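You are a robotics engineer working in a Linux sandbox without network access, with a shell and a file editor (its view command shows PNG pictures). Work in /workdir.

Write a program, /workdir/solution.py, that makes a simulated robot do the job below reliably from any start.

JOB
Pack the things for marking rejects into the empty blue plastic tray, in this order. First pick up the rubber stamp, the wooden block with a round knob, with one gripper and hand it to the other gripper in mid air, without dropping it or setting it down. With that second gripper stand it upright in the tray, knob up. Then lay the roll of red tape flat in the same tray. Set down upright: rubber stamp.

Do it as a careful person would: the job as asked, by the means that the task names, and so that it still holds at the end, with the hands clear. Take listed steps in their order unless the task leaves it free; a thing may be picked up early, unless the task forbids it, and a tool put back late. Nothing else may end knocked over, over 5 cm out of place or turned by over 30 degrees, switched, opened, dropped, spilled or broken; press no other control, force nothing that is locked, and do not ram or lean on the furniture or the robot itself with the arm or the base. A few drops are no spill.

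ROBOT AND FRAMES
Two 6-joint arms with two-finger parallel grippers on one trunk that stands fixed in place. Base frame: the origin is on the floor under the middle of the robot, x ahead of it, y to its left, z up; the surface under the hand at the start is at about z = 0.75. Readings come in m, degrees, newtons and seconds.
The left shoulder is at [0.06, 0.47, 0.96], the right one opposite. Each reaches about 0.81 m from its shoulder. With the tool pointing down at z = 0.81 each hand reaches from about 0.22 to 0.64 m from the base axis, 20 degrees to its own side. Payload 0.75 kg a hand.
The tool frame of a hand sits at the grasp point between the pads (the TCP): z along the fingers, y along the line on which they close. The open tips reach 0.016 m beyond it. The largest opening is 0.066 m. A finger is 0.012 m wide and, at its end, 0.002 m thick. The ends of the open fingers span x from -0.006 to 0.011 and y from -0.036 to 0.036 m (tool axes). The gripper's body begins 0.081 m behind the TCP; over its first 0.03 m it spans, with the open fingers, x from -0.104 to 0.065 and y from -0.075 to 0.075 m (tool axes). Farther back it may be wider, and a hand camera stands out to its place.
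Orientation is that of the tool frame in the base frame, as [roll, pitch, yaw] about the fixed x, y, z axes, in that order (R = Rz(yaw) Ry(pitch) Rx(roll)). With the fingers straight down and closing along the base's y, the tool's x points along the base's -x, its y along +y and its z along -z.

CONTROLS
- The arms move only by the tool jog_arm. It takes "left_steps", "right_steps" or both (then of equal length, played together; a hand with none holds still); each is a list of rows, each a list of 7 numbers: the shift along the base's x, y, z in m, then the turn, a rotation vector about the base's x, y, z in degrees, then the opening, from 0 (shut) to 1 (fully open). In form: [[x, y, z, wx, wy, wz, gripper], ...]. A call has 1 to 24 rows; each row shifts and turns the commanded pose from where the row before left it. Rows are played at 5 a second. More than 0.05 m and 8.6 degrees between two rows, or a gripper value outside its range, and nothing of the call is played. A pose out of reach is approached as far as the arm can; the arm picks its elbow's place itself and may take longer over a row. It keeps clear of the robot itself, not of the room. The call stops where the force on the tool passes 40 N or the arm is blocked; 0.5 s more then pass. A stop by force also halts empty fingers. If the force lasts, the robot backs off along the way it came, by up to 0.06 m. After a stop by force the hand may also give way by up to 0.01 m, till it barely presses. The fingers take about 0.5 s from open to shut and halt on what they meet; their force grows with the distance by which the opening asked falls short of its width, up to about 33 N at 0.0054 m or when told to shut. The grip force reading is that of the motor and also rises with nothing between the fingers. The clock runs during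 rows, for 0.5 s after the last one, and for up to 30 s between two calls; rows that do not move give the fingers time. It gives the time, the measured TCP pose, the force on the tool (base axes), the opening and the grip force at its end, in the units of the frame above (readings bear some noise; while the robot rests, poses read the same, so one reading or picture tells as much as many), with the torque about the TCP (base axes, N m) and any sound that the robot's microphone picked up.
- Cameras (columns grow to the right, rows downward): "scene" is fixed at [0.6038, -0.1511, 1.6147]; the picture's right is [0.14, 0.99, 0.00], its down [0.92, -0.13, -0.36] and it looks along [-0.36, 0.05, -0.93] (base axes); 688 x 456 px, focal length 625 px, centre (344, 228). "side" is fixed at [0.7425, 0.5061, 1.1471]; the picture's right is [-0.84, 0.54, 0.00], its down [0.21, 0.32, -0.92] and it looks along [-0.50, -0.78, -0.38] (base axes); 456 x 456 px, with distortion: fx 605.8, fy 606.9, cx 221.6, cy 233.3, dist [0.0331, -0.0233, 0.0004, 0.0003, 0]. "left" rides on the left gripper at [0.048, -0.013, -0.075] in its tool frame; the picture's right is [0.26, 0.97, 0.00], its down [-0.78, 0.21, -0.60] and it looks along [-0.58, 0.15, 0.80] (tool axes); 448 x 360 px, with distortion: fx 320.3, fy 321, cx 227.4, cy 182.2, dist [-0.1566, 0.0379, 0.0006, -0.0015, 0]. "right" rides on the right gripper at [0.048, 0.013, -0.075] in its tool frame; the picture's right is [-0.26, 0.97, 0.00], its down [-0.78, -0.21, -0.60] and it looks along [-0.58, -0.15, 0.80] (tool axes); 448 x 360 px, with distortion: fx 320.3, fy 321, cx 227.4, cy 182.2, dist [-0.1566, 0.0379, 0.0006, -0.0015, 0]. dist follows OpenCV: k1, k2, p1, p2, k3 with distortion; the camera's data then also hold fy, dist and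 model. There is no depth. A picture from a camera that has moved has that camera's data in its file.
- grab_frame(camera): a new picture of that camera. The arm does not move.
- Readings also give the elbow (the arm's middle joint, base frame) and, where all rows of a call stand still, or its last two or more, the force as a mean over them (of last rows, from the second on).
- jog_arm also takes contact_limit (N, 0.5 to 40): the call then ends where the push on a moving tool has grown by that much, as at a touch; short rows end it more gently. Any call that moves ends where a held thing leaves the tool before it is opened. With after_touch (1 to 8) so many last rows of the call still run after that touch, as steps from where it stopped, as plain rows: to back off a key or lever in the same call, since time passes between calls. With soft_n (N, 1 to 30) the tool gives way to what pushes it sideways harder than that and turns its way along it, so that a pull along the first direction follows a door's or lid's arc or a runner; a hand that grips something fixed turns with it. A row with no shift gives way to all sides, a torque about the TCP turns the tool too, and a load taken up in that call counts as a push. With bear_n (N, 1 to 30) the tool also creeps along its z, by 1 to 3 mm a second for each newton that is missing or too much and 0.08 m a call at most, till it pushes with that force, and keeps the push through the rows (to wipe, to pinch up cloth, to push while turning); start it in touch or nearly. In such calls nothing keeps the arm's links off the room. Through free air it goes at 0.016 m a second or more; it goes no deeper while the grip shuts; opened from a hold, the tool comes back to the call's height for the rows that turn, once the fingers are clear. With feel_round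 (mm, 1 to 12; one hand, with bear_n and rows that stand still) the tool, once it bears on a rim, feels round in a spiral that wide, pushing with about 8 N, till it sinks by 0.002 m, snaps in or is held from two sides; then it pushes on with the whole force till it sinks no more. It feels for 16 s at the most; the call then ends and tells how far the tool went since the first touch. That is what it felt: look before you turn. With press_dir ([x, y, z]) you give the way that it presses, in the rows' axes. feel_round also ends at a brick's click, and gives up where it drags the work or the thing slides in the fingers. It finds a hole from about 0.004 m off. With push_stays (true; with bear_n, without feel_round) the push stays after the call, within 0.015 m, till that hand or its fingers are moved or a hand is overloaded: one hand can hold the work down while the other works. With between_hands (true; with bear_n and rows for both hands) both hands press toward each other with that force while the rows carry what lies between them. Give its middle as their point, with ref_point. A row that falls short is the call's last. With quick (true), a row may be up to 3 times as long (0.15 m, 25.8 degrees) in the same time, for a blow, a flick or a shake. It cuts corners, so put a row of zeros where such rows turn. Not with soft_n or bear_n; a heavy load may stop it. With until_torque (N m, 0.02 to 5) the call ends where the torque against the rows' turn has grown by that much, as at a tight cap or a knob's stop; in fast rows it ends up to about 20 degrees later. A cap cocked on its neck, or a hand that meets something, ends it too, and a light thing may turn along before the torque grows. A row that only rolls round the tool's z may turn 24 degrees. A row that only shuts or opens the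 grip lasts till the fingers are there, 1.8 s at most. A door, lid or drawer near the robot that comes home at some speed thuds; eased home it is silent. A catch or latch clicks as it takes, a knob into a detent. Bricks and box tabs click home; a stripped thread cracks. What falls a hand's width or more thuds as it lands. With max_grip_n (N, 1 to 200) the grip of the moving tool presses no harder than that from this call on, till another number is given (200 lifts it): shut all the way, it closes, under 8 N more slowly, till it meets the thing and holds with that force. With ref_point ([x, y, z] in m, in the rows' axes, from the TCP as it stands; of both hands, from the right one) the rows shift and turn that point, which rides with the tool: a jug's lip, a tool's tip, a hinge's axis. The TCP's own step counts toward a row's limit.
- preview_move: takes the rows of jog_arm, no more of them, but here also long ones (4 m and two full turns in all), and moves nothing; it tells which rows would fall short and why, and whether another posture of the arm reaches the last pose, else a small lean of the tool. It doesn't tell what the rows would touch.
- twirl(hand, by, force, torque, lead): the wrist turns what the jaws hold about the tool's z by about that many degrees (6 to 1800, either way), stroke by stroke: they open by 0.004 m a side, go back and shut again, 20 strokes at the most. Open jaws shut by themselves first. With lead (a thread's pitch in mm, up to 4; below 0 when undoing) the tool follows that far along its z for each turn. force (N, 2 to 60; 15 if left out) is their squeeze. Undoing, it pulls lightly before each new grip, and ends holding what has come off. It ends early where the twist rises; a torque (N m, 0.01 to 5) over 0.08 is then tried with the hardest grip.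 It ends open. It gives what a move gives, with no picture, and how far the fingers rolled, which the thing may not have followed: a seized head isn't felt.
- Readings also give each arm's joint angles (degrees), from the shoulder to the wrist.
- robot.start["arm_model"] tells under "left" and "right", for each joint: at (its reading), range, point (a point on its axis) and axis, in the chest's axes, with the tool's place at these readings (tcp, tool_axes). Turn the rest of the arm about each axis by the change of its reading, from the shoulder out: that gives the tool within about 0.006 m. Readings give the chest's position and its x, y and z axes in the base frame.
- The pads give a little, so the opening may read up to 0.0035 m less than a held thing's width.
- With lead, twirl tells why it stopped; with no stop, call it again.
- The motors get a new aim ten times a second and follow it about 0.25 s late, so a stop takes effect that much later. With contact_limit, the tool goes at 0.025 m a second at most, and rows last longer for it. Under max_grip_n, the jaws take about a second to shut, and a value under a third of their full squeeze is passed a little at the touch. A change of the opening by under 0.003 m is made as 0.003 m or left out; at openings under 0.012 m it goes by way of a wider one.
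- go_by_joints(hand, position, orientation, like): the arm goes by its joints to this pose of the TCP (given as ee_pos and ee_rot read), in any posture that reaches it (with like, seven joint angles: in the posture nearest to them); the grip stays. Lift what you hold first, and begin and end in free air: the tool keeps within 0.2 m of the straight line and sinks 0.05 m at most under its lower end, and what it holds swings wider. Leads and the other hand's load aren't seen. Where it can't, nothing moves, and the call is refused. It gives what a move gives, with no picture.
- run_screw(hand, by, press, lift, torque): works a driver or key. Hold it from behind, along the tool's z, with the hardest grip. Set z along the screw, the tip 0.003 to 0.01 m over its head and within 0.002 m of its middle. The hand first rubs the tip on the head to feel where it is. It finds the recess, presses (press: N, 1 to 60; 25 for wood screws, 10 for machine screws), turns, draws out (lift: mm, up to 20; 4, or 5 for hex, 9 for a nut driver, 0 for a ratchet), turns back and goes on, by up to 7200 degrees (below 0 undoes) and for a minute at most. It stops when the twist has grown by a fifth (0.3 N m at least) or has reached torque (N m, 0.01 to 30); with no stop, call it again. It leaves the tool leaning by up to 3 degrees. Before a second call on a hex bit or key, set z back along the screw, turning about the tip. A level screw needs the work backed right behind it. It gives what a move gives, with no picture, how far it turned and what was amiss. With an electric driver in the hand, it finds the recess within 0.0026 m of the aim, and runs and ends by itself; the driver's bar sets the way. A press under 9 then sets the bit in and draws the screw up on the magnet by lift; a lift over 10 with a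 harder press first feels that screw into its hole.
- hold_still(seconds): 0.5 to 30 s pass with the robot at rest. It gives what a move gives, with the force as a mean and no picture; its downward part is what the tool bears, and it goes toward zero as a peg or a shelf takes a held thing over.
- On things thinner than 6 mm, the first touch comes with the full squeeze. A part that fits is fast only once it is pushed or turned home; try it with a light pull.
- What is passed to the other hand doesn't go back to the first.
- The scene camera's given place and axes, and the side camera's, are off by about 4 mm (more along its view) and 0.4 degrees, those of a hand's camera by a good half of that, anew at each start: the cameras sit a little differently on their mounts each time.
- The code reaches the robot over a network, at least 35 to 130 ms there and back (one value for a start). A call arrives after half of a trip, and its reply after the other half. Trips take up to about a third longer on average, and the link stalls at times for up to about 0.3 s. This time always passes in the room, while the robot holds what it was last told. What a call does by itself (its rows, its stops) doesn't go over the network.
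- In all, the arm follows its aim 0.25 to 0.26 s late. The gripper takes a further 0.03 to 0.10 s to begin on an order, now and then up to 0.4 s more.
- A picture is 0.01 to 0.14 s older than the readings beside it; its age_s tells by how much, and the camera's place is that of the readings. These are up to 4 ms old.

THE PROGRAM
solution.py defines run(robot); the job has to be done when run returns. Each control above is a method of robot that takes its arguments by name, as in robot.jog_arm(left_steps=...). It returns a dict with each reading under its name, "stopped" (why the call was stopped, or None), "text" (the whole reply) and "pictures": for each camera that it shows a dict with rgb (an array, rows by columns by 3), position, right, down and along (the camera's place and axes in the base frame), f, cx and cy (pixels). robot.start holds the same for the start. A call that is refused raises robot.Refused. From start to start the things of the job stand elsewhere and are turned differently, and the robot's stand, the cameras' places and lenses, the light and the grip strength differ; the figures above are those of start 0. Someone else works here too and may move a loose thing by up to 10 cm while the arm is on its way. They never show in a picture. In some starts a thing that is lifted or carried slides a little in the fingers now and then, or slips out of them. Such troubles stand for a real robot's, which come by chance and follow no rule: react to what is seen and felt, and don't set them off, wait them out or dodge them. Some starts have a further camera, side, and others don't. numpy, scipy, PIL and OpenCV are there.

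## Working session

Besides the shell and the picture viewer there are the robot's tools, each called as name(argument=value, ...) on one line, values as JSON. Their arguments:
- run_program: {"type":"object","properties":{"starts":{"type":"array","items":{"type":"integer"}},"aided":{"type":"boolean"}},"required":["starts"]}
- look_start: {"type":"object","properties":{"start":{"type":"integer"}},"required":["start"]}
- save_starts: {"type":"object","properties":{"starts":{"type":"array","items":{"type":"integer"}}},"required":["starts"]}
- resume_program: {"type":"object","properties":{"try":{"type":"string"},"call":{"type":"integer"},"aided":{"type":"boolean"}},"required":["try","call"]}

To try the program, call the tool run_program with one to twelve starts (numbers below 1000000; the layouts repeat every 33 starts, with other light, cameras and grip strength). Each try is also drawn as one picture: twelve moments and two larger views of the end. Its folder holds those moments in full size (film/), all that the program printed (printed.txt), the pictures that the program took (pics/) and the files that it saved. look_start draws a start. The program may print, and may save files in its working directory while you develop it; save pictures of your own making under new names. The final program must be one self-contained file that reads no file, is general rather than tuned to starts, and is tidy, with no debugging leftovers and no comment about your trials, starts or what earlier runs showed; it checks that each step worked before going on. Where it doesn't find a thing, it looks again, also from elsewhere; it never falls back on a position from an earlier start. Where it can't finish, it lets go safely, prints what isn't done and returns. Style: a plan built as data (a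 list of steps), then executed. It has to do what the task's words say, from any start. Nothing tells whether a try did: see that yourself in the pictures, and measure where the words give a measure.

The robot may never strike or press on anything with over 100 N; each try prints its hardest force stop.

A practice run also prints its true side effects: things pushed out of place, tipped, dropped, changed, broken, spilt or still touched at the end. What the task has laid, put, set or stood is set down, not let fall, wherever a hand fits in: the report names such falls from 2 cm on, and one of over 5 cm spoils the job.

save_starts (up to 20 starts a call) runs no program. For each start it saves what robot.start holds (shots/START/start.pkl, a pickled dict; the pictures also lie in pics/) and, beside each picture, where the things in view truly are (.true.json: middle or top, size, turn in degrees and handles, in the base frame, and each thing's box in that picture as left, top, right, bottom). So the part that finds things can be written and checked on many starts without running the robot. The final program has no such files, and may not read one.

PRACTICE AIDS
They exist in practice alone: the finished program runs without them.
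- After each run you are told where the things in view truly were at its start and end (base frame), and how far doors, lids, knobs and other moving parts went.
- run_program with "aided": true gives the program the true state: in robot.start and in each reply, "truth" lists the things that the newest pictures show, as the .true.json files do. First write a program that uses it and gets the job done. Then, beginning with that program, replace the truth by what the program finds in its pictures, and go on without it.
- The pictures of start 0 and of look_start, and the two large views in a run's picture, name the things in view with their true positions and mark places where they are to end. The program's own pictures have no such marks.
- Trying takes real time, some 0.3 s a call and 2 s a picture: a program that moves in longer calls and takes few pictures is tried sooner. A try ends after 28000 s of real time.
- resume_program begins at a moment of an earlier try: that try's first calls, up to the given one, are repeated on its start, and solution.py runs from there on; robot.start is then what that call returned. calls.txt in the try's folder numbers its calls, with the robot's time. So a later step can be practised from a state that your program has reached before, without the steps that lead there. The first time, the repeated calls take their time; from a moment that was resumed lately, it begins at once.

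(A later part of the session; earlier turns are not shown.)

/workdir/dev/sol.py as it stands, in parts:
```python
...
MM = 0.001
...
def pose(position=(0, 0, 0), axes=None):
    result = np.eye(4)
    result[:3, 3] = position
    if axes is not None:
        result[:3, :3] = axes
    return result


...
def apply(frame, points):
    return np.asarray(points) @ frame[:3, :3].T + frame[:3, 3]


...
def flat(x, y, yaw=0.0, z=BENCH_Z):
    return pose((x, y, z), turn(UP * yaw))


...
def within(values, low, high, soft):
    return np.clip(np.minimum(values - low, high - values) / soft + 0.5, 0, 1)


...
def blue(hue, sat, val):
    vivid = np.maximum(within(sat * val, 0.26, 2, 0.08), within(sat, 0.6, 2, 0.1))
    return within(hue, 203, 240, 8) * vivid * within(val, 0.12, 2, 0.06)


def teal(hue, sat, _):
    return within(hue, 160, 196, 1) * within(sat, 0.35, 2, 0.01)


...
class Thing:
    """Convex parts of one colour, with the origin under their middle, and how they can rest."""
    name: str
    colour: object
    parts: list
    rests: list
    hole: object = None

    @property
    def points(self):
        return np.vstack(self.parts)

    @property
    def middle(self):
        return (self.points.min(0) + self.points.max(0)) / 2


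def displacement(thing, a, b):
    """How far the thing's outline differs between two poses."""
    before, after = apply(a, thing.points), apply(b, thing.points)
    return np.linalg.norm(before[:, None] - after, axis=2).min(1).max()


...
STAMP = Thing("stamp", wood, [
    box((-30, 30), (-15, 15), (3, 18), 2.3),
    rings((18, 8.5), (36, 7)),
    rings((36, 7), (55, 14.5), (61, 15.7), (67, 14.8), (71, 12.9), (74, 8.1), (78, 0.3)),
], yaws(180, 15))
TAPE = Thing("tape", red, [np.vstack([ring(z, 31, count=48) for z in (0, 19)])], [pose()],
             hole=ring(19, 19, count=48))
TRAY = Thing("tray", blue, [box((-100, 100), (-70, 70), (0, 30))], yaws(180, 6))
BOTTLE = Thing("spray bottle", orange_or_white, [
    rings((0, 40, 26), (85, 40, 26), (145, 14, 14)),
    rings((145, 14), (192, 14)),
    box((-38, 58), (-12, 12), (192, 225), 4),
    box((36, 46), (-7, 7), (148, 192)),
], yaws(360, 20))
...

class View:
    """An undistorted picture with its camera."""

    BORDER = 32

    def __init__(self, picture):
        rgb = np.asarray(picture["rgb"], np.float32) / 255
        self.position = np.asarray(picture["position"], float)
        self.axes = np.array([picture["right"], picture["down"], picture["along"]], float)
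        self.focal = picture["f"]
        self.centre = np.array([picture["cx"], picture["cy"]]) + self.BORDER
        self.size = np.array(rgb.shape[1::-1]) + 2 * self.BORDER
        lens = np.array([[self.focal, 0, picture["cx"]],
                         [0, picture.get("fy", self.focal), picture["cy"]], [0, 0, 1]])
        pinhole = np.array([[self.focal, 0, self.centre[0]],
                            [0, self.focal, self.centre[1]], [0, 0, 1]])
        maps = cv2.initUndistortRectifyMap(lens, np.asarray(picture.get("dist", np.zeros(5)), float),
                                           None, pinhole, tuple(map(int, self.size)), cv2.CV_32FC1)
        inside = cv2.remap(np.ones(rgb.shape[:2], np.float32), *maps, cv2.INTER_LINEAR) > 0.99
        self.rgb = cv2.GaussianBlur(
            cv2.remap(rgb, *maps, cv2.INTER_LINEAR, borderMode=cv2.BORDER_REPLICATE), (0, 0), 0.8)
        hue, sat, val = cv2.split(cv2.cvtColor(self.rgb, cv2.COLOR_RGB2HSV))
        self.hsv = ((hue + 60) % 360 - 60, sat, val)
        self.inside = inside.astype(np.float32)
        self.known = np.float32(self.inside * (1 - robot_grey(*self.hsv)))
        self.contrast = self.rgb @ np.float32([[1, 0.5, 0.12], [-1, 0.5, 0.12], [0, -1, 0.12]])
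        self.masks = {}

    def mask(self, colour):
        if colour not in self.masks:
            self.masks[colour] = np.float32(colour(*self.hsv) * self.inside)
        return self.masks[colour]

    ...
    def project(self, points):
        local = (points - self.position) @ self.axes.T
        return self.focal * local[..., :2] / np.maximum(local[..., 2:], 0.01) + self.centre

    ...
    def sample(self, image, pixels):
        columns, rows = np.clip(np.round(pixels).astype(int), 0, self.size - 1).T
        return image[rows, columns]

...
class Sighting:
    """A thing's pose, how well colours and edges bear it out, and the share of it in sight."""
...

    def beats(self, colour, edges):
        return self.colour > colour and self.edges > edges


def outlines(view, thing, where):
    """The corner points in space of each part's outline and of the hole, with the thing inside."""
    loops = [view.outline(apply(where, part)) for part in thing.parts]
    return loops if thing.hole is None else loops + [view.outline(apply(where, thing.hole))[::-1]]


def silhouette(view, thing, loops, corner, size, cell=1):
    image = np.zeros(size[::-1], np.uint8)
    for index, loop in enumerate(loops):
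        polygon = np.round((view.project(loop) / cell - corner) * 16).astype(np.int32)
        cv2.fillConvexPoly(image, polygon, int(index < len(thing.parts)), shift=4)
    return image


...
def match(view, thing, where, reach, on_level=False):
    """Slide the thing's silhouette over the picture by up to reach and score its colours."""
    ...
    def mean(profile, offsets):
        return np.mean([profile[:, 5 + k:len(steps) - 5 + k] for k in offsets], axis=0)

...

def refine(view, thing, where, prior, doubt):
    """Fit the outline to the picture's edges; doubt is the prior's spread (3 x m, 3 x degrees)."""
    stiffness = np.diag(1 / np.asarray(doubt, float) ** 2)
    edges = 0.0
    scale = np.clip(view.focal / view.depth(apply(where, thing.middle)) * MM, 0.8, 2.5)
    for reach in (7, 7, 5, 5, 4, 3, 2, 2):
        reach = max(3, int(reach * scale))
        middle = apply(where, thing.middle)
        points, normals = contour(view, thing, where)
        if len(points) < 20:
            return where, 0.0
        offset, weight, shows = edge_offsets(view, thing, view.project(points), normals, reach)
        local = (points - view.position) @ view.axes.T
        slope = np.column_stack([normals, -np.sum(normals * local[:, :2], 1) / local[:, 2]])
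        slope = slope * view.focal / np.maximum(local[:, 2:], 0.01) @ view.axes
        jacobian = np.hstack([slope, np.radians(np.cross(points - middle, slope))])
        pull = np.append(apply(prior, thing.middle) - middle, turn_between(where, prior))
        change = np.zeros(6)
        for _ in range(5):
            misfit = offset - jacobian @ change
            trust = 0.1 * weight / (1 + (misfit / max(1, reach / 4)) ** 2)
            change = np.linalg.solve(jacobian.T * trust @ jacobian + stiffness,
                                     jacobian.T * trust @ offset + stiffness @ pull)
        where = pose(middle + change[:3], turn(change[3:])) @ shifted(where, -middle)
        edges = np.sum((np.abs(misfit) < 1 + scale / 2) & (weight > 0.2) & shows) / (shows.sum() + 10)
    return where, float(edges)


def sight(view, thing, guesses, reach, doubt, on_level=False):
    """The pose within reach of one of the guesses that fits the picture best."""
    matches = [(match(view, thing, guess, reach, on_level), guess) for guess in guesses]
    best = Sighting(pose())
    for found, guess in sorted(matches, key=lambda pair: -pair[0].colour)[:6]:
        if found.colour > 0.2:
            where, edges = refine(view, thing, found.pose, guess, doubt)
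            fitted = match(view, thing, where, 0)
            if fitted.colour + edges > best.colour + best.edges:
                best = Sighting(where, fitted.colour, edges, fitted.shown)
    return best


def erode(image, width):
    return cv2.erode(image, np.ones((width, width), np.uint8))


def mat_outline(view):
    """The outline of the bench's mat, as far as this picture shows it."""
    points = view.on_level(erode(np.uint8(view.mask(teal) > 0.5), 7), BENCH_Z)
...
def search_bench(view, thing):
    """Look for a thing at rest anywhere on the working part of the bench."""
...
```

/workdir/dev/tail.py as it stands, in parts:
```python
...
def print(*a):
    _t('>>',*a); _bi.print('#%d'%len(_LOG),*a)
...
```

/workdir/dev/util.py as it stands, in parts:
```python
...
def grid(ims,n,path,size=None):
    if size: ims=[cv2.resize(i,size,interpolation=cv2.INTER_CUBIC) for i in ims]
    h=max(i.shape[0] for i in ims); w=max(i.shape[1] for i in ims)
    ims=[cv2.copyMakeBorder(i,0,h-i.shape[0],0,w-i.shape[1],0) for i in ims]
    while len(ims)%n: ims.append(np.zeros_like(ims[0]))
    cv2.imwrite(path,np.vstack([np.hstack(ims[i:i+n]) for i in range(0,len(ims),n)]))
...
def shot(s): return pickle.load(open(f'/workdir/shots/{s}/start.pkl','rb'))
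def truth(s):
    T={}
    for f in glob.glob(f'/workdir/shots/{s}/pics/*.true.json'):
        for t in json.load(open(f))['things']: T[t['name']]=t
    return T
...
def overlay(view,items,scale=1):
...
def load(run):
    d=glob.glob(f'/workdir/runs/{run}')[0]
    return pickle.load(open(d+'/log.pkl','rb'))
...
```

View /workdir/dev/a.png

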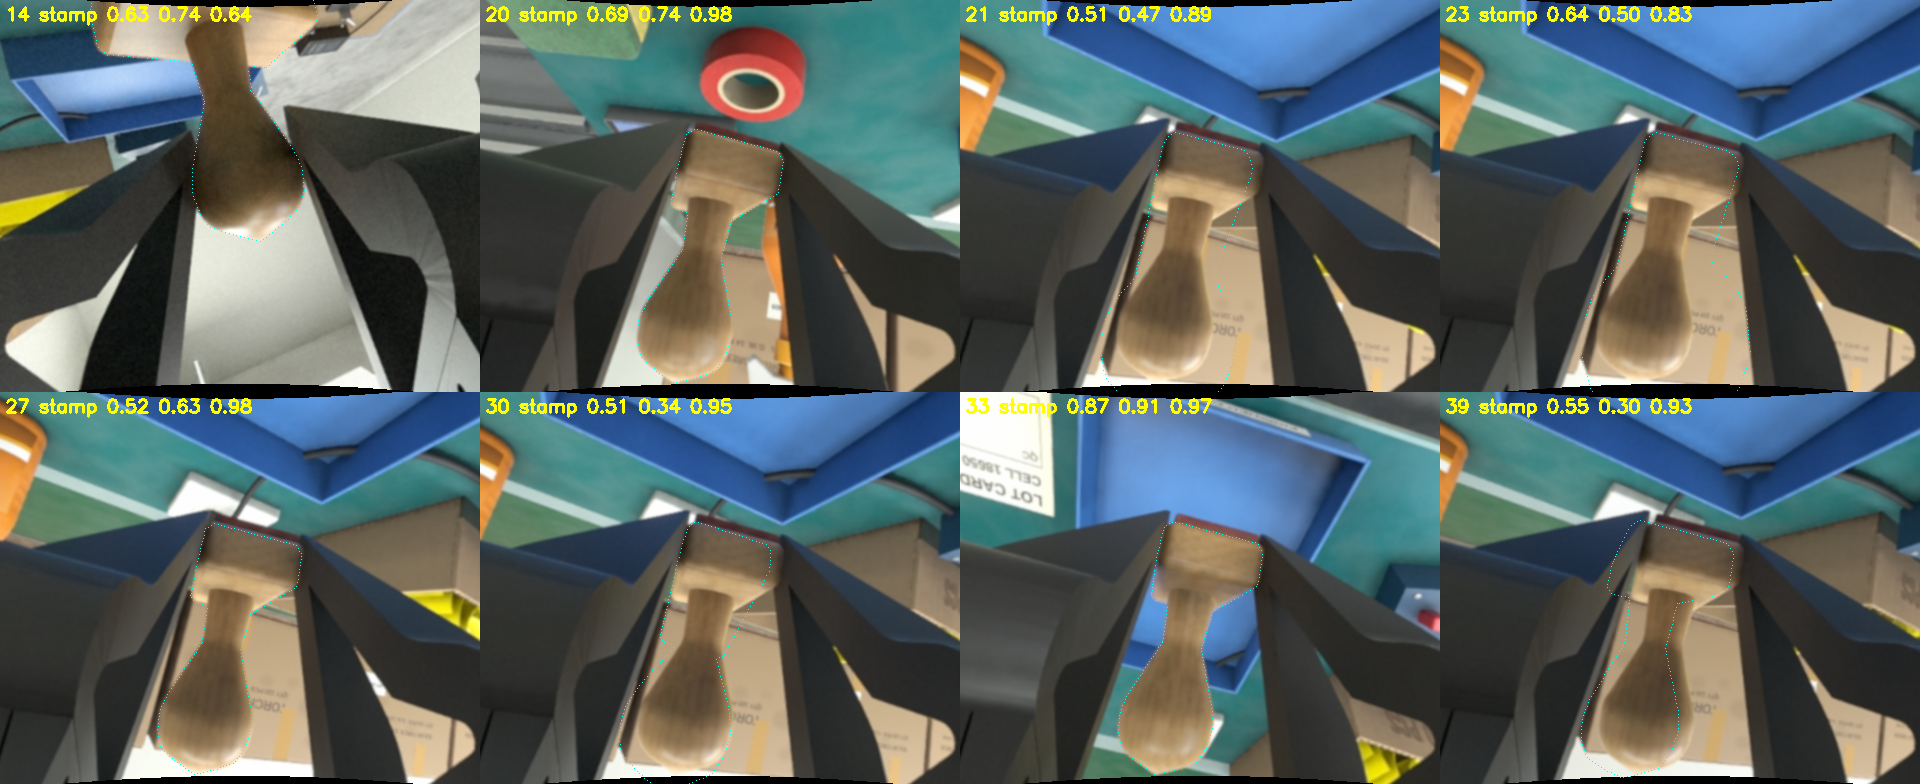

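```bash
cd /workdir; echo "== 0"; grep -B3 -A1 'setback' runs/008_start0/trace.txt | cut -c1-170; echo "== 10";  grep -B4 'setback' runs/008_start10/trace.txt | cut -c1-170; for s in 6 8 11; do echo "== $s"; grep -B7 'setback' runs/008_start$s/trace.txt | cut -c1-120; done; echo == 13; grep -B6 -A8 'touch True .-0.9' runs/008_start13/trace.txt | cut -c1-120;  for s in 12 14; do echo "== $s"; grep 'SEE.* tray' runs/008_start$s/trace.txt | sed 's/d\[.*\] c/c/' | cut -c1-70 | tail -12; done
```

```text
== 0
   #34 r n1 d[ 3 -1 -3] w[ 0 -4  1] g0.00 -> [ 471.5 -116.9  931.7] F[18 14  1] op27.0 
   #35 r n18 d[-43  74 -47] w[ 19 -12  92] g0.00 -> [427.5 -45.7 898.3] F[-20 -14  -1] op27.0 
  SEE 14 right stamp @[428 -30 838] d[-8.  12.1  0.2] w[13.5  9.1 -1.7] c0.73 e0.62 s0.69 ([0.429, -0.044, 0.869], 87.0, 14, [0.827, 0.912])
>>   setback: the stamp has shifted in the right hand
>> hand the stamp to the left hand
--
   #42 r n1 d[0 0 5] w[0 0 0] g0.00 -> [427.6 -44.3 900.5] F[-6 -4 -7] op27.0 
   #43 r n5 d[-27 -36 -14] w[-14   2   1] g0.00 -> [404.1 -78.2 889.7] F[17 12 -5] op27.0 
  SEE 16 right stamp @[411 -88 830] d[  6.9 -10.8   2. ] w[-13.3  -9.    3.2] c0.71 e0.81 s0.58 ([0.407, -0.083, 0.863], 88.0, 18, [0.816, 0.909])
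>>   setback: the stamp has shifted in the right hand
>> hand the stamp to the left hand
== 10
  SEE 31 right tape @[ 424 -126  753] d[-6.7  8.2  3.3] w[-0.6 -3.4 -0.2] c0.90 e0.66 s0.72 ([0.428, -0.128, 0.759], -135.0, 0, [0.75, 0.769])
   #108 r n6 d[  8  19 -33] w[ 0 -4  0] g1.00 -> [ 403.3 -152.5  820.7] F[ -8 -11   6] op65.9 
   #109 r n3 d[0 0 0] w[0 0 0] g0.52 -> [ 404.5 -151.4  821.2] F[-3 -5  5] op33.9 
  SEE 32 right tape @[ 452 -112  789] d[27.5 13.8 35.4] w[0.6 1.7 0. ] c0.12 e0.22 s0.46 ([0.481, -0.117, 0.759], -137.0, 0, [0.75, 0.769])
>>   setback: the tape is not where it was
== 6
   #71 l n1 d[-2 -1 -2] w[0 1 0] g0.00 -> [508.8 -29.7 809.1] F[-4  6  3] op29.0 
   #72 l n2 d[  0   0 -19] w[0 0 0] g0.00 -> [507.  -27.6 785.6] F[-7 10  5] op29.0 
   #73 l n1 d[ 2 -3  4] w[-1  0  0] g0.00 -> [507.9 -29.6 787.2] F[-12  17   5] op29.0 
   #74 l n1 d[ 1 -1  3] w[0 0 0] g0.00 -> [508.8 -32.2 790.5] F[-6  7  6] op29.0 
   #75 l n2 d[ 0  0 -3] w[0 0 0] g0.00 -> [508.9 -31.7 787.9] F[-13  16   5] op29.0 
   #76 l n2 d[ 0  0 -3] w[0 0 0] g0.00 -> [509.8 -33.1 788.7] F[-1  2  6] op29.0 
>> touch True [ 0.7 -3.  18.7]
>>   setback: the stamp did not come down right
== 8
   #127 r n6 d[  0  -1 -32] w[1 0 0] g0.00 -> [408.1  36.4 821.7] F[4 4 6] op13.0 
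   #128 r n1 d[ 0 -2 -6] w[0 0 0] g0.00 -> [406.5  34.1 814. ] F[4 6 5] op13.0 
   #129 r n2 d[  1   0 -19] w[0 0 0] g0.00 -> [404.5  32.6 791.8] F[-11 -14   4] op13.0 
   #130 r n1 d[3 2 4] w[ 1 -1  0] g0.00 -> [407.4  34.5 794.5] F[-10 -13   4] op13.0 
   #131 r n2 d[ 0  0 -3] w[0 0 0] g0.00 -> [409.   36.3 795.1] F[-1 -1  4] op13.0 
   #132 r n2 d[ 0  0 -3] w[0 0 0] g0.00 -> [409.5  36.3 792.6] F[-2 -4  4] op13.0 
>> touch True [ 1.8  2.  17.2]
>>   setback: the tape did not come down right
== 11
   #121 r n1 d[ 0 -1 -3] w[0 0 0] g0.00 -> [512.8 -35.3 819.4] F[5 4 4] op13.5 
   #122 r n2 d[  0   0 -19] w[0 0 0] g0.00 -> [513.  -34.8 804.9] F[4 3 5] op13.5 
   #123 r n1 d[ 0 -1 -4] w[0 0 0] g0.00 -> [510.6 -37.8 795.2] F[-18 -20   2] op13.5 
   #124 r n1 d[2 2 5] w[1 0 0] g0.00 -> [511.4 -37.1 795.9] F[-16 -17   2] op13.5 
   #125 r n2 d[ 0  0 -3] w[0 0 0] g0.00 -> [511.8 -36.4 796.3] F[-12 -14   3] op13.5 
   #126 r n2 d[ 0  0 -3] w[0 0 0] g0.00 -> [512.8 -35.3 795.7] F[-6 -5  4] op13.5 
>> touch True [ 0.2  0.3 15.2]
>>   setback: the tape did not come down right
== 13
   #123 r n6 d[  0   1 -36] w[-1  1  1] g0.00 -> [431.9  11.3 820.9] F[-13 -16   2] op13.8 
   #124 r n5 d[  0  -1 -21] w[0 0 0] g0.00 -> [432.7  13.6 804.3] F[2 3 5] op13.8 
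   #125 r n1 d[ 0 -4 -4] w[0 0 0] g0.00 -> [430.2   8.6 793.2] F[6 8 4] op13.8 
   #126 r n1 d[2 1 7] w[0 0 0] g0.00 -> [430.5   7.3 793.7] F[-12 -15   0] op13.8 
   #127 r n2 d[ 0  0 -3] w[0 0 0] g0.00 -> [430.7   7.2 793.9] F[-10 -12   1] op13.8 
   #128 r n2 d[ 0  0 -3] w[0 0 0] g0.00 -> [431.4   7.6 794.3] F[-5 -6  3] op13.8 
>> touch True [-0.9 -2.5 14.2]
   #129 r n3 d[0 0 0] w[0 0 0] g0.52 -> [432.3   8.8 795.6] F[-11 -15   3] op33.8 
   #130 r n1 d[ 2  3 13] w[ 1 -1  0] g0.52 -> [432.6   9.  796. ] F[ -9 -13  -2] op33.8 
   #131 r n1 d[1 1 5] w[0 0 0] g0.52 -> [432.7   9.9 797.7] F[ -9 -10  -3] op33.8 
   #132 r n2 d[ 0 -1 18] w[0 0 0] g0.52 -> [431.8   6.9 804.7] F[-1  0 -8] op33.8 
   #133 r n2 d[ 1  2 11] w[ 1 -1  0] g0.52 -> [433.2   9.7 816.7] F[ 5  7 -8] op33.8 
   #134 r n8 d[ 0  0 50] w[0 0 0] g0.52 -> [434.6  11.1 864.9] F[ -2  -1 -10] op33.8 
   #135 r n19 d[-155 -341  205] w[ -7   6 -15] g0.52 -> [ 288.  -321.1 1101.6] F[8 7 6] op33.8 
   #136 r n2 d[ -8  -9 -32] w[-2  2  0] g0.52 -> [ 277.5 -331.9 1071.1] F[10  6  7] op33.8 
== 12
  SEE 32 scene tray @[470   8 750] c0.52 e0.80 s0.95 ([0.476, 0.004, 0
  SEE 33 side tray @[474   5 750] c0.76 e0.75 s0.96 ([0.476, 0.004, 0.
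  SEE 40 scene tray @[470   8 750] c0.52 e0.81 s0.95 ([0.476, 0.004, 0
  SEE 42 scene tray @[470   8 750] c0.52 e0.81 s0.95 ([0.476, 0.004, 0
  SEE 43 side tray @[474   5 750] c0.76 e0.75 s0.96 ([0.476, 0.004, 0.
  SEE 47 scene tray @[470   8 750] c0.36 e0.87 s0.86 ([0.476, 0.004, 0
  SEE 50 scene tray @[ 383 -402  750] c0.36 e0.62 s0.44 ([0.476, 0.004
  SEE 51 scene tray @[ 383 -402  750] c0.36 e0.62 s0.43 ([0.476, 0.004
  SEE 52 side tray @[474   5 750] c0.62 e0.74 s0.96 ([0.476, 0.004, 0.
  SEE 55 scene tray @[ 383 -402  750] c0.36 e0.62 s0.44 ([0.476, 0.004
  SEE 56 scene tray @[ 383 -402  750] c0.36 e0.62 s0.44 ([0.476, 0.004
  SEE 57 side tray @[474   6 750] c0.62 e0.74 s0.96 ([0.476, 0.004, 0.
== 14
  SEE 52 side tray @[412  99 750] c0.50 e0.14 s0.50 ([0.529, 0.037, 0.
  SEE 53 right tray @[566  51 750] c0.48 e0.59 s0.59 ([0.529, 0.037, 0
  SEE 54 right tray @[ 456 -360  750] c0.41 e0.66 s0.48 ([0.529, 0.037
  SEE 55 right tray @[ 413 -357  750] c0.43 e0.44 s0.44 ([0.529, 0.037
  SEE 56 left tray @[535  35 750] c0.60 e0.81 s0.82 ([0.529, 0.037, 0.
  SEE 59 scene tray @[ 414 -361  750] c0.36 e0.45 s0.44 ([0.529, 0.037
  SEE 60 scene tray @[ 414 -361  750] c0.36 e0.45 s0.45 ([0.529, 0.037
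  SEE 61 side tray @[426  75 750] c0.46 e0.17 s0.64 ([0.529, 0.037, 0.
  SEE 62 right tray @[566  52 750] c0.49 e0.58 s0.63 ([0.529, 0.037, 0
  SEE 63 right tray @[ 455 -360  750] c0.41 e0.65 s0.48 ([0.529, 0.037
  SEE 64 right tray @[ 412 -357  750] c0.43 e0.48 s0.43 ([0.529, 0.037
  SEE 65 left tray @[535  35 750] c0.61 e0.80 s0.81 ([0.529, 0.037, 0.
```

```bash
cd /workdir/dev; cat > t_mask.py <<'E'
from util import *
import sol,sys
out=[]
for run,i in eval(sys.argv[1]):
    L,S,st=load(run); s=S[i]; p=list(L[s['call']][2]['pictures'].values())[0]; v=sol.View(p)
    im=overlay(v,[]); m=np.dstack([v.mask(sol.blue),v.mask(sol.teal),v.mask(sol.red)])*255
    out+=[im[32:-32,32:-32],m.astype(np.uint8)[32:-32,32:-32]]
    T=[t for t in L[s['call']][2]['truth'] if 'tray' in t['name']][0]
    tr=sol.flat(*T['centre'][:2],T['yaw']+90); px=v.project(sol.apply(tr,sol.MM*np.array([(x,y,2) for x in range(-80,81,8) for y in range(-50,51,8)])))
    print(run,[np.percentile(v.sample(c,px),[10,50,90]).round(2) for c in v.hsv])
grid(out,2,'a.png',(688,456))
E
python t_mask.py '[("008_start12",50),("008_start14",59)]'
```

```text
008_start12 [array([  3.59, 220.37, 225.72]), array([0.31, 0.41, 0.55]), array([0.48, 0.65, 0.87])]
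008_start14 [array([  5.21, 219.1 , 224.23]), array([0.24, 0.37, 0.52]), array([0.55, 0.72, 0.9 ])]
```

View /workdir/dev/a.png

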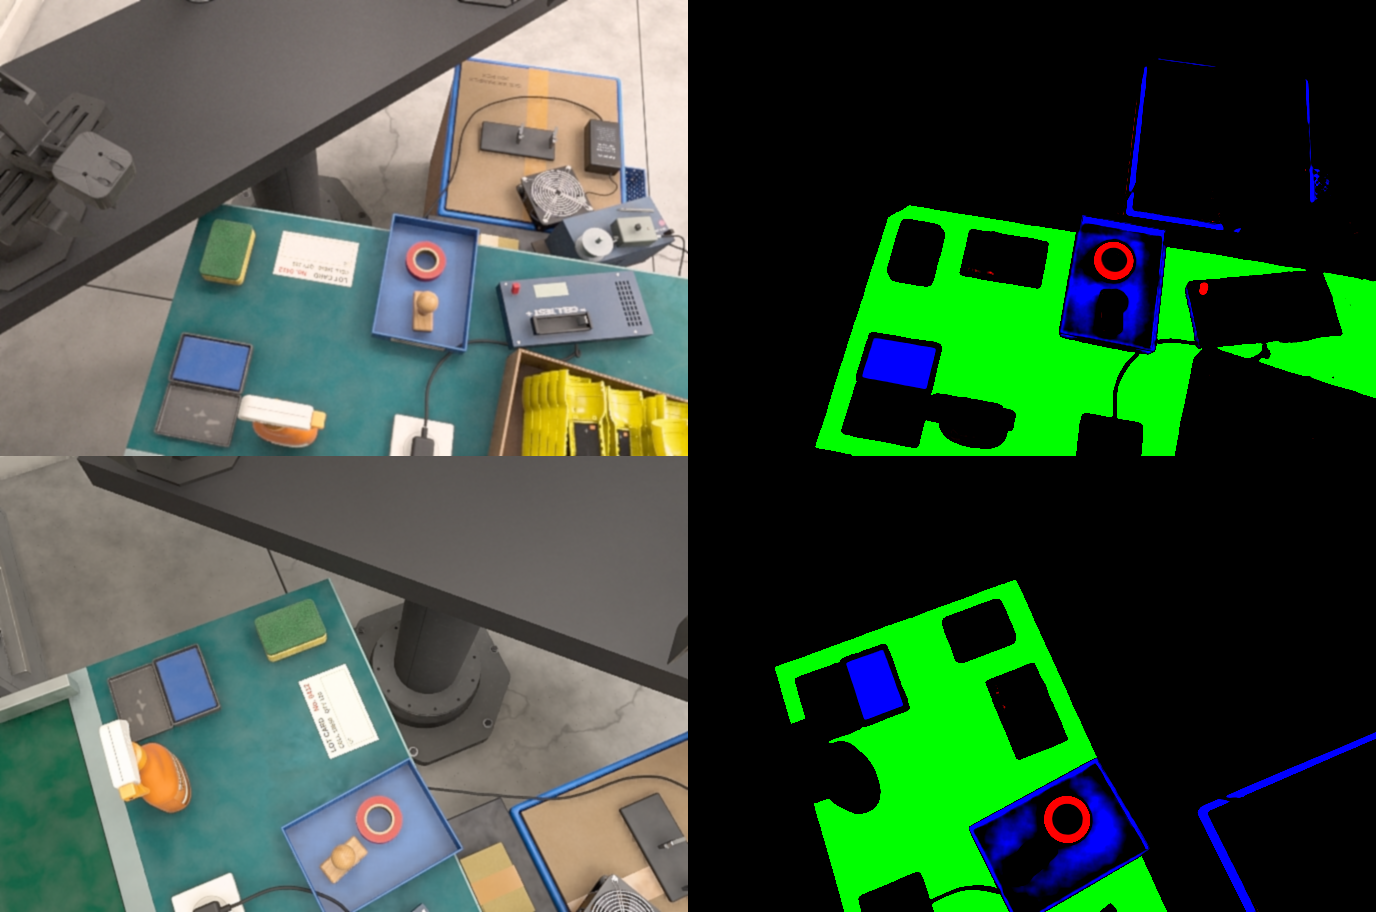

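save_starts(starts=[40,41,42,43,44,45,46,47,48,49,50,51,52,53,54,55,56,57,58,59])

```text
shots/40: start.pkl, pics/000_scene.true.json, pics/000_right.true.json, pics/000_left.true.json, pics/000_side.true.json
shots/41: start.pkl, pics/000_scene.true.json, pics/000_right.true.json, pics/000_left.true.json, pics/000_side.true.json
shots/42: start.pkl, pics/000_scene.true.json, pics/000_right.true.json, pics/000_left.true.json, pics/000_side.true.json
shots/43: start.pkl, pics/000_scene.true.json, pics/000_right.true.json, pics/000_left.true.json, pics/000_side.true.json
shots/44: start.pkl, pics/000_scene.true.json, pics/000_right.true.json, pics/000_left.true.json, pics/000_side.true.json
shots/45: start.pkl, pics/000_scene.true.json, pics/000_right.true.json, pics/000_left.true.json, pics/000_side.true.json
shots/46: start.pkl, pics/000_scene.true.json, pics/000_right.true.json, pics/000_left.true.json, pics/000_side.true.json
shots/47: start.pkl, pics/000_scene.true.json, pics/000_right.true.json, pics/000_left.true.json, pics/000_side.true.json
shots/48: start.pkl, pics/000_scene.true.json, pics/000_right.true.json, pics/000_left.true.json, pics/000_side.true.json
shots/49: start.pkl, pics/000_scene.true.json, pics/000_right.true.json, pics/000_left.true.json, pics/000_side.true.json
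shots/50: start.pkl, pics/000_scene.true.json, pics/000_right.true.json, pics/000_left.true.json, pics/000_side.true.json
shots/51: start.pkl, pics/000_scene.true.json, pics/000_right.true.json, pics/000_left.true.json, pics/000_side.true.json
shots/52: start.pkl, pics/000_scene.true.json, pics/000_right.true.json, pics/000_left.true.json, pics/000_side.true.json
shots/53: start.pkl, pics/000_scene.true.json, pics/000_right.true.json, pics/000_left.true.json, pics/000_side.true.json
shots/54: start.pkl, pics/000_scene.true.json, pics/000_right.true.json, pics/000_left.true.json, pics/000_side.true.json
shots/55: start.pkl, pics/000_scene.true.json, pics/000_right.true.json, pics/000_left.true.json, pics/000_side.true.json
shots/56: start.pkl, pics/000_scene.true.json, pics/000_right.true.json, pics/000_left.true.json, pics/000_side.true.json
shots/57: start.pkl, pics/000_scene.true.json, pics/000_right.true.json, pics/000_left.true.json, pics/000_side.true.json
shots/58: start.pkl, pics/000_scene.true.json, pics/000_right.true.json, pics/000_left.true.json, pics/000_side.true.json
shots/59: start.pkl, pics/000_scene.true.json, pics/000_right.true.json, pics/000_left.true.json, pics/000_side.true.json
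```

save_starts(starts=[60,61,62,63,64,65,66,67,68,69,70,71,72,73,74,75,76,77,78,79])

```text
shots/60: start.pkl, pics/000_scene.true.json, pics/000_right.true.json, pics/000_left.true.json, pics/000_side.true.json
shots/61: start.pkl, pics/000_scene.true.json, pics/000_right.true.json, pics/000_left.true.json, pics/000_side.true.json
shots/62: start.pkl, pics/000_scene.true.json, pics/000_right.true.json, pics/000_left.true.json, pics/000_side.true.json
shots/63: start.pkl, pics/000_scene.true.json, pics/000_right.true.json, pics/000_left.true.json, pics/000_side.true.json
shots/64: start.pkl, pics/000_scene.true.json, pics/000_right.true.json, pics/000_left.true.json, pics/000_side.true.json
shots/65: start.pkl, pics/000_scene.true.json, pics/000_right.true.json, pics/000_left.true.json, pics/000_side.true.json
shots/66: start.pkl, pics/000_scene.true.json, pics/000_right.true.json, pics/000_left.true.json, pics/000_side.true.json
shots/67: start.pkl, pics/000_scene.true.json, pics/000_right.true.json, pics/000_left.true.json, pics/000_side.true.json
shots/68: start.pkl, pics/000_scene.true.json, pics/000_right.true.json, pics/000_left.true.json, pics/000_side.true.json
shots/69: start.pkl, pics/000_scene.true.json, pics/000_right.true.json, pics/000_left.true.json, pics/000_side.true.json
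shots/70: start.pkl, pics/000_scene.true.json, pics/000_right.true.json, pics/000_left.true.json, pics/000_side.true.json
shots/71: start.pkl, pics/000_scene.true.json, pics/000_right.true.json, pics/000_left.true.json, pics/000_side.true.json
shots/72: start.pkl, pics/000_scene.true.json, pics/000_right.true.json, pics/000_left.true.json, pics/000_side.true.json
shots/73: start.pkl, pics/000_scene.true.json, pics/000_right.true.json, pics/000_left.true.json, pics/000_side.true.json
shots/74: start.pkl, pics/000_scene.true.json, pics/000_right.true.json, pics/000_left.true.json, pics/000_side.true.json
shots/75: start.pkl, pics/000_scene.true.json, pics/000_right.true.json, pics/000_left.true.json, pics/000_side.true.json
shots/76: start.pkl, pics/000_scene.true.json, pics/000_right.true.json, pics/000_left.true.json, pics/000_side.true.json
shots/77: start.pkl, pics/000_scene.true.json, pics/000_right.true.json, pics/000_left.true.json, pics/000_side.true.json
shots/78: start.pkl, pics/000_scene.true.json, pics/000_right.true.json, pics/000_left.true.json, pics/000_side.true.json
shots/79: start.pkl, pics/000_scene.true.json, pics/000_right.true.json, pics/000_left.true.json, pics/000_side.true.json
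```

save_starts(starts=[80,81,82,83,84,85,86,87,88,89,90,91,92,93,94,95,96,97,98,99])

```text
shots/80: start.pkl, pics/000_scene.true.json, pics/000_right.true.json, pics/000_left.true.json, pics/000_side.true.json
shots/81: start.pkl, pics/000_scene.true.json, pics/000_right.true.json, pics/000_left.true.json, pics/000_side.true.json
shots/82: start.pkl, pics/000_scene.true.json, pics/000_right.true.json, pics/000_left.true.json, pics/000_side.true.json
shots/83: start.pkl, pics/000_scene.true.json, pics/000_right.true.json, pics/000_left.true.json, pics/000_side.true.json
shots/84: start.pkl, pics/000_scene.true.json, pics/000_right.true.json, pics/000_left.true.json, pics/000_side.true.json
shots/85: start.pkl, pics/000_scene.true.json, pics/000_right.true.json, pics/000_left.true.json, pics/000_side.true.json
shots/86: start.pkl, pics/000_scene.true.json, pics/000_right.true.json, pics/000_left.true.json, pics/000_side.true.json
shots/87: start.pkl, pics/000_scene.true.json, pics/000_right.true.json, pics/000_left.true.json, pics/000_side.true.json
shots/88: start.pkl, pics/000_scene.true.json, pics/000_right.true.json, pics/000_left.true.json, pics/000_side.true.json
shots/89: start.pkl, pics/000_scene.true.json, pics/000_right.true.json, pics/000_left.true.json, pics/000_side.true.json
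shots/90: start.pkl, pics/000_scene.true.json, pics/000_right.true.json, pics/000_left.true.json, pics/000_side.true.json
shots/91: start.pkl, pics/000_scene.true.json, pics/000_right.true.json, pics/000_left.true.json, pics/000_side.true.json
shots/92: start.pkl, pics/000_scene.true.json, pics/000_right.true.json, pics/000_left.true.json, pics/000_side.true.json
shots/93: start.pkl, pics/000_scene.true.json, pics/000_right.true.json, pics/000_left.true.json, pics/000_side.true.json
shots/94: start.pkl, pics/000_scene.true.json, pics/000_right.true.json, pics/000_left.true.json, pics/000_side.true.json
shots/95: start.pkl, pics/000_scene.true.json, pics/000_right.true.json, pics/000_left.true.json, pics/000_side.true.json
shots/96: start.pkl, pics/000_scene.true.json, pics/000_right.true.json, pics/000_left.true.json, pics/000_side.true.json
shots/97: start.pkl, pics/000_scene.true.json, pics/000_right.true.json, pics/000_left.true.json, pics/000_side.true.json
shots/98: start.pkl, pics/000_scene.true.json, pics/000_right.true.json, pics/000_left.true.json, pics/000_side.true.json
shots/99: start.pkl, pics/000_scene.true.json, pics/000_right.true.json, pics/000_left.true.json, pics/000_side.true.json
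```

```bash
cd /workdir/dev; cat t_scene.py; python - <<'E'
from util import *
print([s for s in range(100) if 'side' not in shot(s)['pictures']])
print(list(truth(3)), truth(3)['battery tester'])
E
```

```text
from util import *
import sol,time,sys
cam=sys.argv[1]
for s in range(40):
    v=sol.View(shot(s)['pictures'][cam]); T=truth(s); line='%2d'%s; t0=time.time()
    for th in (sol.STAMP,sol.TAPE,sol.TRAY,sol.BOTTLE):
        f=sol.search_bench(v,th); t=T[NAMES[th.name]]
        e=(f.pose[:2,3]-t['centre'][:2])*1e3; y=sol.heading_of(f.pose[:3,0])-t['yaw']+(90 if th is sol.TRAY else 0)
        y=(y+90)%180-90 if th is not sol.BOTTLE else (y)%360-180
        line+=' |%4.0f %4.0f %4.0f c%.2f e%.2f s%.2f'%(*e,y if th is not sol.TAPE else 0,f.colour,f.edges,f.shown)
    print(line,'%.1fs'%(time.time()-t0))
[]
['rubber stamp', 'finished goods tray', 'insulating tape', 'scouring sponge', 'flux cleaner spray trigger', 'flux cleaner spray', 'ink pad', 'lot card', 'battery tester switch', 'soldering station plug', 'battery tester plug', 'battery tester cord', 'battery tester', 'battery tester spring contact'] {'name': 'battery tester', 'centre': [0.675, 0.193, 0.773], 'size': [0.21, 0.1, 0.046], 'yaw': -120.0, 'tilt': 0, 'foot_top_z': [0.75, 0.796], 'box': [147, 210, 291, 315]}
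```

```bash
cd /workdir/dev; cat > t_col.py <<'E'
from util import *
import sol,sys
from sol import *
def wb(rgb):
    px=rgb[::4,::4].reshape(-1,3); gain=np.ones(3,np.float32)
    for lim in (0.3,0.15,0.1):
        q=px*gain; top=q.max(1); g=(np.ptp(q,axis=1)<lim*top)&(top>0.12)&(top<0.85)
        if g.sum()>100: m=np.median(px[g]/px[g].mean(1,keepdims=True),axis=0); gain=1/m
    return np.float32(gain)
rows={}
G=[]
for s in range(100):
    p=shot(s)['pictures']['scene']; v=View(p); T=truth(s)
    g=wb(v.rgb[32:-32,32:-32]); G.append(g)
    tr=flat(*T['finished goods tray']['centre'][:2],T['finished goods tray']['yaw']+90)
    R={'tray':apply(tr,MM*np.array([(x,y,2) for x in range(-80,81,8) for y in range(-50,51,8)]))}
    if 'battery tester' in T: R['tester']=apply(flat(*T['battery tester']['centre'][:2],T['battery tester']['yaw']+90),MM*np.array([(x,y,40) for x in range(-40,41,8) for y in range(-40,41,8)]))
    for name,rgb in (('raw',v.rgb),('wb',np.clip(v.rgb*g,0,1))):
        h,sa,va=cv2.split(cv2.cvtColor(rgb,cv2.COLOR_RGB2HSV)); h=(h+60)%360-60
        for k,P in R.items():
            px=v.project(P); H,S,V=[v.sample(c,px) for c in (h,sa,va)]; ok=(H>190)&(H<260)&(S>.15)&(v.sample(v.inside,px)>0)
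            if ok.sum()>30: rows.setdefault((k,name),[]).append([np.percentile(x[ok],q) for x in (H,S,V,S*V) for q in (10,90)])
        for k,m in (('mat',(h>150)&(h<200)&(sa>.25)),):
            m=erode(np.uint8(m&(v.inside>0)),9)>0; rows.setdefault((k,name),[]).append([np.percentile(x[m],q) for x in (h,sa,va,sa*va) for q in (2,98)])
        for th in (STAMP,TAPE):
            f=search_bench(v,th) if name=='raw' else F[th]
            F=dict(globals().get('F',{}),**{}) if 0 else globals().setdefault('F',{}); F[th]=f
            if f.beats(.6,.5) and f.shown>.9:
                m=erode(silhouette(v,th,outlines(v,th,f.pose),np.zeros(2),v.size),3)>0
                rows.setdefault((th.name,name),[]).append([np.percentile(x[m],q) for x in (h,sa,va,sa*va) for q in (10,90)])
np.set_printoptions(precision=2,suppress=True,linewidth=200)
print('gain',np.percentile(G,[0,50,100],axis=0))
for k in sorted(rows):
    a=np.array(rows[k]); print(k,len(a),' '.join('%s lo[%.2f %.2f] hi[%.2f %.2f]'%(n,a[:,2*i].min(),np.median(a[:,2*i]),np.median(a[:,2*i+1]),a[:,2*i+1].max()) for i,n in enumerate(['h','s','v','sv'])))
E
time python t_col.py
```

```text
gain [[0.89 0.96 0.91]
 [0.99 1.   1.01]
 [1.16 1.02 1.12]]
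('mat', 'raw') 100 h lo[151.16 156.35] hi[187.66 195.56] s lo[0.28 0.47] hi[0.78 0.86] v lo[0.15 0.29] hi[0.56 0.86] sv lo[0.04 0.17] hi[0.32 0.43]
('mat', 'wb') 100 h lo[152.42 155.73] hi[189.53 191.58] s lo[0.45 0.48] hi[0.78 0.86] v lo[0.22 0.29] hi[0.57 0.73] sv lo[0.13 0.17] hi[0.32 0.40]
('stamp', 'raw') 97 h lo[26.63 30.83] hi[34.07 43.94] s lo[0.30 0.41] hi[0.53 0.62] v lo[0.47 0.67] hi[0.92 1.00] sv lo[0.20 0.31] hi[0.44 0.54]
('stamp', 'wb') 97 h lo[28.94 30.42] hi[33.24 43.77] s lo[0.30 0.40] hi[0.53 0.55] v lo[0.49 0.66] hi[0.91 1.00] sv lo[0.23 0.30] hi[0.43 0.48]
('tape', 'raw') 96 h lo[-3.94 2.08] hi[5.16 8.86] s lo[0.40 0.54] hi[0.64 0.75] v lo[0.51 0.71] hi[0.85 1.00] sv lo[0.27 0.39] hi[0.54 0.65]
('tape', 'wb') 96 h lo[-1.34 1.02] hi[4.46 6.07] s lo[0.43 0.54] hi[0.63 0.72] v lo[0.51 0.70] hi[0.84 1.00] sv lo[0.28 0.38] hi[0.52 0.65]
('tester', 'raw') 35 h lo[192.97 212.26] hi[214.58 226.40] s lo[0.15 0.23] hi[0.35 0.48] v lo[0.33 0.57] hi[0.70 0.85] sv lo[0.07 0.13] hi[0.23 0.30]
('tester', 'wb') 36 h lo[208.84 213.49] hi[215.84 218.19] s lo[0.18 0.23] hi[0.36 0.43] v lo[0.35 0.58] hi[0.70 0.84] sv lo[0.08 0.14] hi[0.24 0.29]
('tray', 'raw') 100 h lo[208.98 215.61] hi[217.63 220.93] s lo[0.33 0.48] hi[0.53 0.63] v lo[0.61 0.78] hi[0.93 1.00] sv lo[0.26 0.38] hi[0.48 0.58]
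('tray', 'wb') 100 h lo[208.16 216.28] hi[218.25 219.39] s lo[0.39 0.49] hi[0.54 0.63] v lo[0.59 0.79] hi[0.93 1.00] sv lo[0.29 0.39] hi[0.48 0.58]
real	1m37.921s
user	1m38.097s
sys	0m0.588s
```

```bash
cd /workdir; python - <<'E'
p='src/b_things.py'; s=open(p).read()
s=s.replace('''    vivid = np.maximum(within(sat * val, 0.26, 2, 0.08), within(sat, 0.6, 2, 0.1))
''','''    vivid = np.maximum(within(sat * val, 0.21, 2, 0.08), within(sat, 0.5, 2, 0.1))
''')
s=s.replace("return within(hue, 160, 196, 1) * within(sat, 0.35, 2, 0.01)","return within(hue, 160, 197, 1) * within(sat, 0.35, 2, 0.01)")
open(p,'w').write(s)
p='src/c_vision.py'; s=open(p).read()
s=s.replace('''class View:
''','''def balanced(rgb):
    """The picture without its colour cast, which its nearly grey parts tell."""
    pixels, gain = rgb[::4, ::4].reshape(-1, 3), np.ones(3, np.float32)
    for tint in (0.3, 0.15, 0.1):
        top = (pixels * gain).max(1)
        greys = pixels[(np.ptp(pixels * gain, axis=1) < tint * top) & (top > 0.12) & (top < 0.85)]
        if len(greys) > 100:
            gain = np.clip(1 / np.median(greys / greys.mean(1, keepdims=True), axis=0), 0.86, 1.17)
    return np.minimum(rgb * gain, 1)


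class View:
''')
s=s.replace('''        rgb = np.asarray(picture["rgb"], np.float32) / 255
''','''        rgb = balanced(np.asarray(picture["rgb"], np.float32) / 255)
''')
s=s.replace('''    def beats(self, colour, edges):''','''    @property
    def merit(self):
        return self.colour + 2 * self.edges

    def beats(self, colour, edges):''')
s=s.replace("def refine(view, thing, where, prior, doubt):","def refine(view, thing, where, prior, doubt, reaches):").replace("for reach in (7, 7, 5, 5, 4, 3, 2, 2):","for reach in reaches:")
a=s.index('def sight('); b=s.index('def erode')
s=s[:a]+'''def sight(view, thing, guesses, reach, doubt, on_level=False):
    """The pose within reach of one of the guesses that fits best; the first, if it fits well enough."""
    def fit(where, prior, reaches):
        where, edges = refine(view, thing, where, prior, doubt, reaches)
        scored = match(view, thing, where, 0)
        return Sighting(where, scored.colour, edges, scored.shown)

    matches = sorted(((match(view, thing, guess, reach, on_level), guess) for guess in guesses),
                     key=lambda pair: -pair[0].colour)
    best = max((fit(found.pose, guess, (7, 7, 5, 5, 4, 3, 2, 2)) for found, guess in matches[:6]
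                if found.colour > 0.2), key=lambda found: found.merit, default=Sighting(pose()))
    for guess in guesses[:1]:
        unmoved = fit(guess, guess, (3, 2, 2, 2))
        if unmoved.merit > best.merit - 0.15:
            return unmoved
    return best


'''+s[b:]
open(p,'w').write(s)
E
dev/build.sh lib; cd dev; cat > t_resight.py <<'E'
from util import *
import sol,sys
from sol import *
TH={t.name:t for t in (STAMP,TAPE,TRAY,BOTTLE)}
stats={}
for d in sorted(sum((glob.glob('/workdir/runs/'+g) for g in sys.argv[1:]),[])):
    run=d.split('/')[-1]; L,S,st=load(run); views={}
    for i,s in enumerate(S):
        cam,p=list(L[s['call']][2]['pictures'].items())[0]
        if s['call'] not in views: views={s['call']:View(p)}
        v=views[s['call']]; th=TH[s['thing']]; search=len(s['guesses'])>7 or s['args'][0]>.06
        if search and i>4 and i%3 and th is not TRAY: continue
        f=search_bench(v,th) if search else sight(v,th,s['guesses'],*s['args'],**s['kw'])
        kind=(cam if cam in('scene','side') else 'hand',th.name,'search' if search else 'held' if len(s['guesses'])==7 or cam=='scene' else 'close')
        dd=displacement(th,f.pose,s['pose'])*1e3
        stats.setdefault(kind,[]).append((f.colour,f.edges,s['q'][0],s['q'][1]))
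        if dd>3 and th is not BOTTLE and (kind[0]!='hand' or not search): print(run,i,*kind,'d%.0f'%dd,'old %.2f %.2f new %.2f %.2f s%.2f'%(*s['q'][:2],f.colour,f.edges,f.shown),'from guess %.0f'%(1e3*displacement(th,f.pose,s['guesses'][0])) if not search else '')
np.set_printoptions(precision=2,suppress=True,linewidth=200)
for k in sorted(stats):
    a=np.array(stats[k]); print(k,len(a),'c',np.percentile(a[:,0],[0,5,50]),'e',np.percentile(a[:,1],[0,5,50]),'old c',np.percentile(a[:,2],[0,5,50]),'e',np.percentile(a[:,3],[0,5,50]))
E
export OMP_NUM_THREADS=1 OPENBLAS_NUM_THREADS=1; (python t_resight.py '008_start?' > p1.txt 2>&1 & python t_resight.py '008_start1?' '007*' > p2.txt 2>&1; wait); cat p1.txt p2.txt
```

```text
008_start0 14 hand stamp held d15 old 0.73 0.62 new 0.65 0.81 s0.57 from guess 2
008_start0 15 hand stamp held d4 old 0.73 0.62 new 0.74 0.68 s0.70 from guess 2
008_start3 21 hand stamp held d36 old 0.51 0.47 new 0.46 0.58 s0.97 from guess 2
008_start3 23 hand stamp held d17 old 0.64 0.50 new 0.52 0.49 s0.90 from guess 2
008_start3 30 hand stamp held d25 old 0.51 0.34 new 0.49 0.50 s0.97 from guess 2
008_start3 32 hand stamp held d33 old 0.49 0.44 new 0.48 0.51 s0.97 from guess 2
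008_start3 39 hand stamp held d13 old 0.55 0.30 new 0.49 0.52 s0.97 from guess 2
008_start6 46 scene tape held d931 old 0.00 0.00 new 0.00 0.57 s0.00 from guess 6
008_start8 15 hand stamp close d4 old 0.89 0.86 new 0.92 0.91 s0.92 from guess 7
('hand', 'stamp', 'close') 56 c [0.61 0.65 0.8 ] e [0.73 0.76 0.89] old c [0.61 0.65 0.79] e [0.72 0.74 0.88]
('hand', 'stamp', 'held') 58 c [0.45 0.47 0.64] e [0.49 0.51 0.68] old c [0.46 0.49 0.64] e [0.3  0.43 0.66]
('hand', 'tape', 'close') 24 c [0.9  0.9  0.93] e [0.68 0.69 0.77] old c [0.88 0.89 0.92] e [0.66 0.67 0.77]
('hand', 'tape', 'held') 27 c [0.59 0.64 0.8 ] e [0.47 0.53 0.67] old c [0.55 0.6  0.81] e [0.46 0.52 0.66]
('scene', 'spray bottle', 'search') 7 c [0.51 0.52 0.62] e [0.4  0.41 0.7 ] old c [0.52 0.53 0.62] e [0.38 0.39 0.69]
('scene', 'stamp', 'held') 9 c [0.88 0.88 0.92] e [0.72 0.73 0.82] old c [0.87 0.88 0.92] e [0.71 0.72 0.83]
('scene', 'stamp', 'search') 22 c [0.81 0.81 0.95] e [0.89 0.89 0.9 ] old c [0.89 0.89 0.94] e [0.89 0.89 0.9 ]
('scene', 'tape', 'held') 8 c [0.   0.24 0.69] e [0.57 0.62 0.86] old c [0.   0.23 0.69] e [0.   0.24 0.86]
('scene', 'tape', 'search') 12 c [0.82 0.83 0.91] e [0.79 0.84 0.92] old c [0.84 0.85 0.9 ] e [0.77 0.83 0.93]
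('scene', 'tray', 'search') 73 c [0.67 0.7  0.87] e [0.61 0.67 0.91] old c [0.44 0.58 0.79] e [0.6  0.68 0.92]
007_start2 41 scene tape held d983 old 0.00 0.00 new 0.00 0.00 s0.00 from guess 0
007_start4 22 scene stamp held d990 old 0.00 0.00 new 0.00 0.52 s0.00 from guess 2
008_start10 31 hand tape close d5 old 0.90 0.66 new 0.88 0.72 s0.77 from guess 10
008_start11 21 scene tray search d9 old 0.88 0.66 new 0.91 0.64 s1.00 
008_start11 56 scene tray search d9 old 0.69 0.66 new 0.72 0.61 s0.99 
008_start12 50 scene tray search d413 old 0.36 0.62 new 0.67 0.76 s0.96 
008_start12 51 scene tray search d413 old 0.36 0.62 new 0.68 0.76 s0.96 
008_start12 55 scene tray search d413 old 0.36 0.62 new 0.68 0.76 s0.96 
008_start12 56 scene tray search d413 old 0.36 0.62 new 0.67 0.76 s0.96 
008_start13 26 scene tray search d4 old 0.77 0.67 new 0.87 0.66 s0.99 
008_start13 31 hand tape close d5 old 0.94 0.68 new 0.91 0.71 s0.95 from guess 10
008_start13 40 scene tape held d959 old 0.00 0.00 new 0.00 0.06 s0.00 from guess 5
008_start14 23 scene tray search d404 old 0.36 0.45 new 0.68 0.90 s0.55 
008_start14 47 scene tray search d404 old 0.35 0.45 new 0.73 0.91 s0.81 
008_start14 50 scene tray search d404 old 0.36 0.45 new 0.77 0.93 s0.95 
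008_start14 51 scene tray search d404 old 0.36 0.45 new 0.76 0.93 s0.95 
008_start14 52 side tray search d118 old 0.50 0.14 new 0.52 0.27 s0.80 
008_start14 59 scene tray search d404 old 0.36 0.45 new 0.76 0.93 s0.95 
008_start14 60 scene tray search d404 old 0.36 0.45 new 0.76 0.93 s0.95 
008_start14 61 side tray search d107 old 0.46 0.17 new 0.52 0.28 s0.80 
('hand', 'stamp', 'close') 68 c [0.61 0.66 0.84] e [0.7  0.79 0.91] old c [0.6  0.66 0.83] e [0.7  0.79 0.91]
('hand', 'stamp', 'held') 54 c [0.47 0.5  0.66] e [0.58 0.58 0.7 ] old c [0.48 0.49 0.64] e [0.52 0.56 0.72]
('hand', 'tape', 'close') 34 c [0.16 0.79 0.92] e [0.25 0.62 0.73] old c [0.12 0.79 0.91] e [0.22 0.62 0.69]
('hand', 'tape', 'held') 35 c [0.61 0.65 0.82] e [0.48 0.48 0.63] old c [0.62 0.66 0.83] e [0.48 0.49 0.64]
('hand', 'tray', 'search') 10 c [0.   0.   0.54] e [0.   0.   0.63] old c [0.41 0.41 0.49] e [0.44 0.46 0.63]
('scene', 'spray bottle', 'search') 10 c [0.   0.   0.61] e [0.   0.   0.62] old c [0.33 0.34 0.61] e [0.36 0.39 0.61]
('scene', 'stamp', 'held') 9 c [0.   0.33 0.9 ] e [0.52 0.56 0.75] old c [0.   0.32 0.88] e [0.   0.25 0.75]
('scene', 'stamp', 'search') 31 c [0.85 0.85 0.95] e [0.86 0.86 0.9 ] old c [0.82 0.83 0.96] e [0.86 0.86 0.9 ]
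('scene', 'tape', 'held') 15 c [0.   0.   0.58] e [0.   0.04 0.68] old c [0.   0.   0.59] e [0.   0.   0.62]
('scene', 'tape', 'search') 23 c [0.   0.71 0.9 ] e [0.   0.79 0.91] old c [0.   0.73 0.9 ] e [0.   0.77 0.91]
('scene', 'tray', 'search') 96 c [0.6  0.65 0.8 ] e [0.61 0.63 0.93] old c [0.35 0.36 0.72] e [0.45 0.45 0.85]
('side', 'tray', 'search') 11 c [0.52 0.52 0.64] e [0.27 0.27 0.77] old c [0.46 0.48 0.63] e [0.14 0.16 0.74]
```

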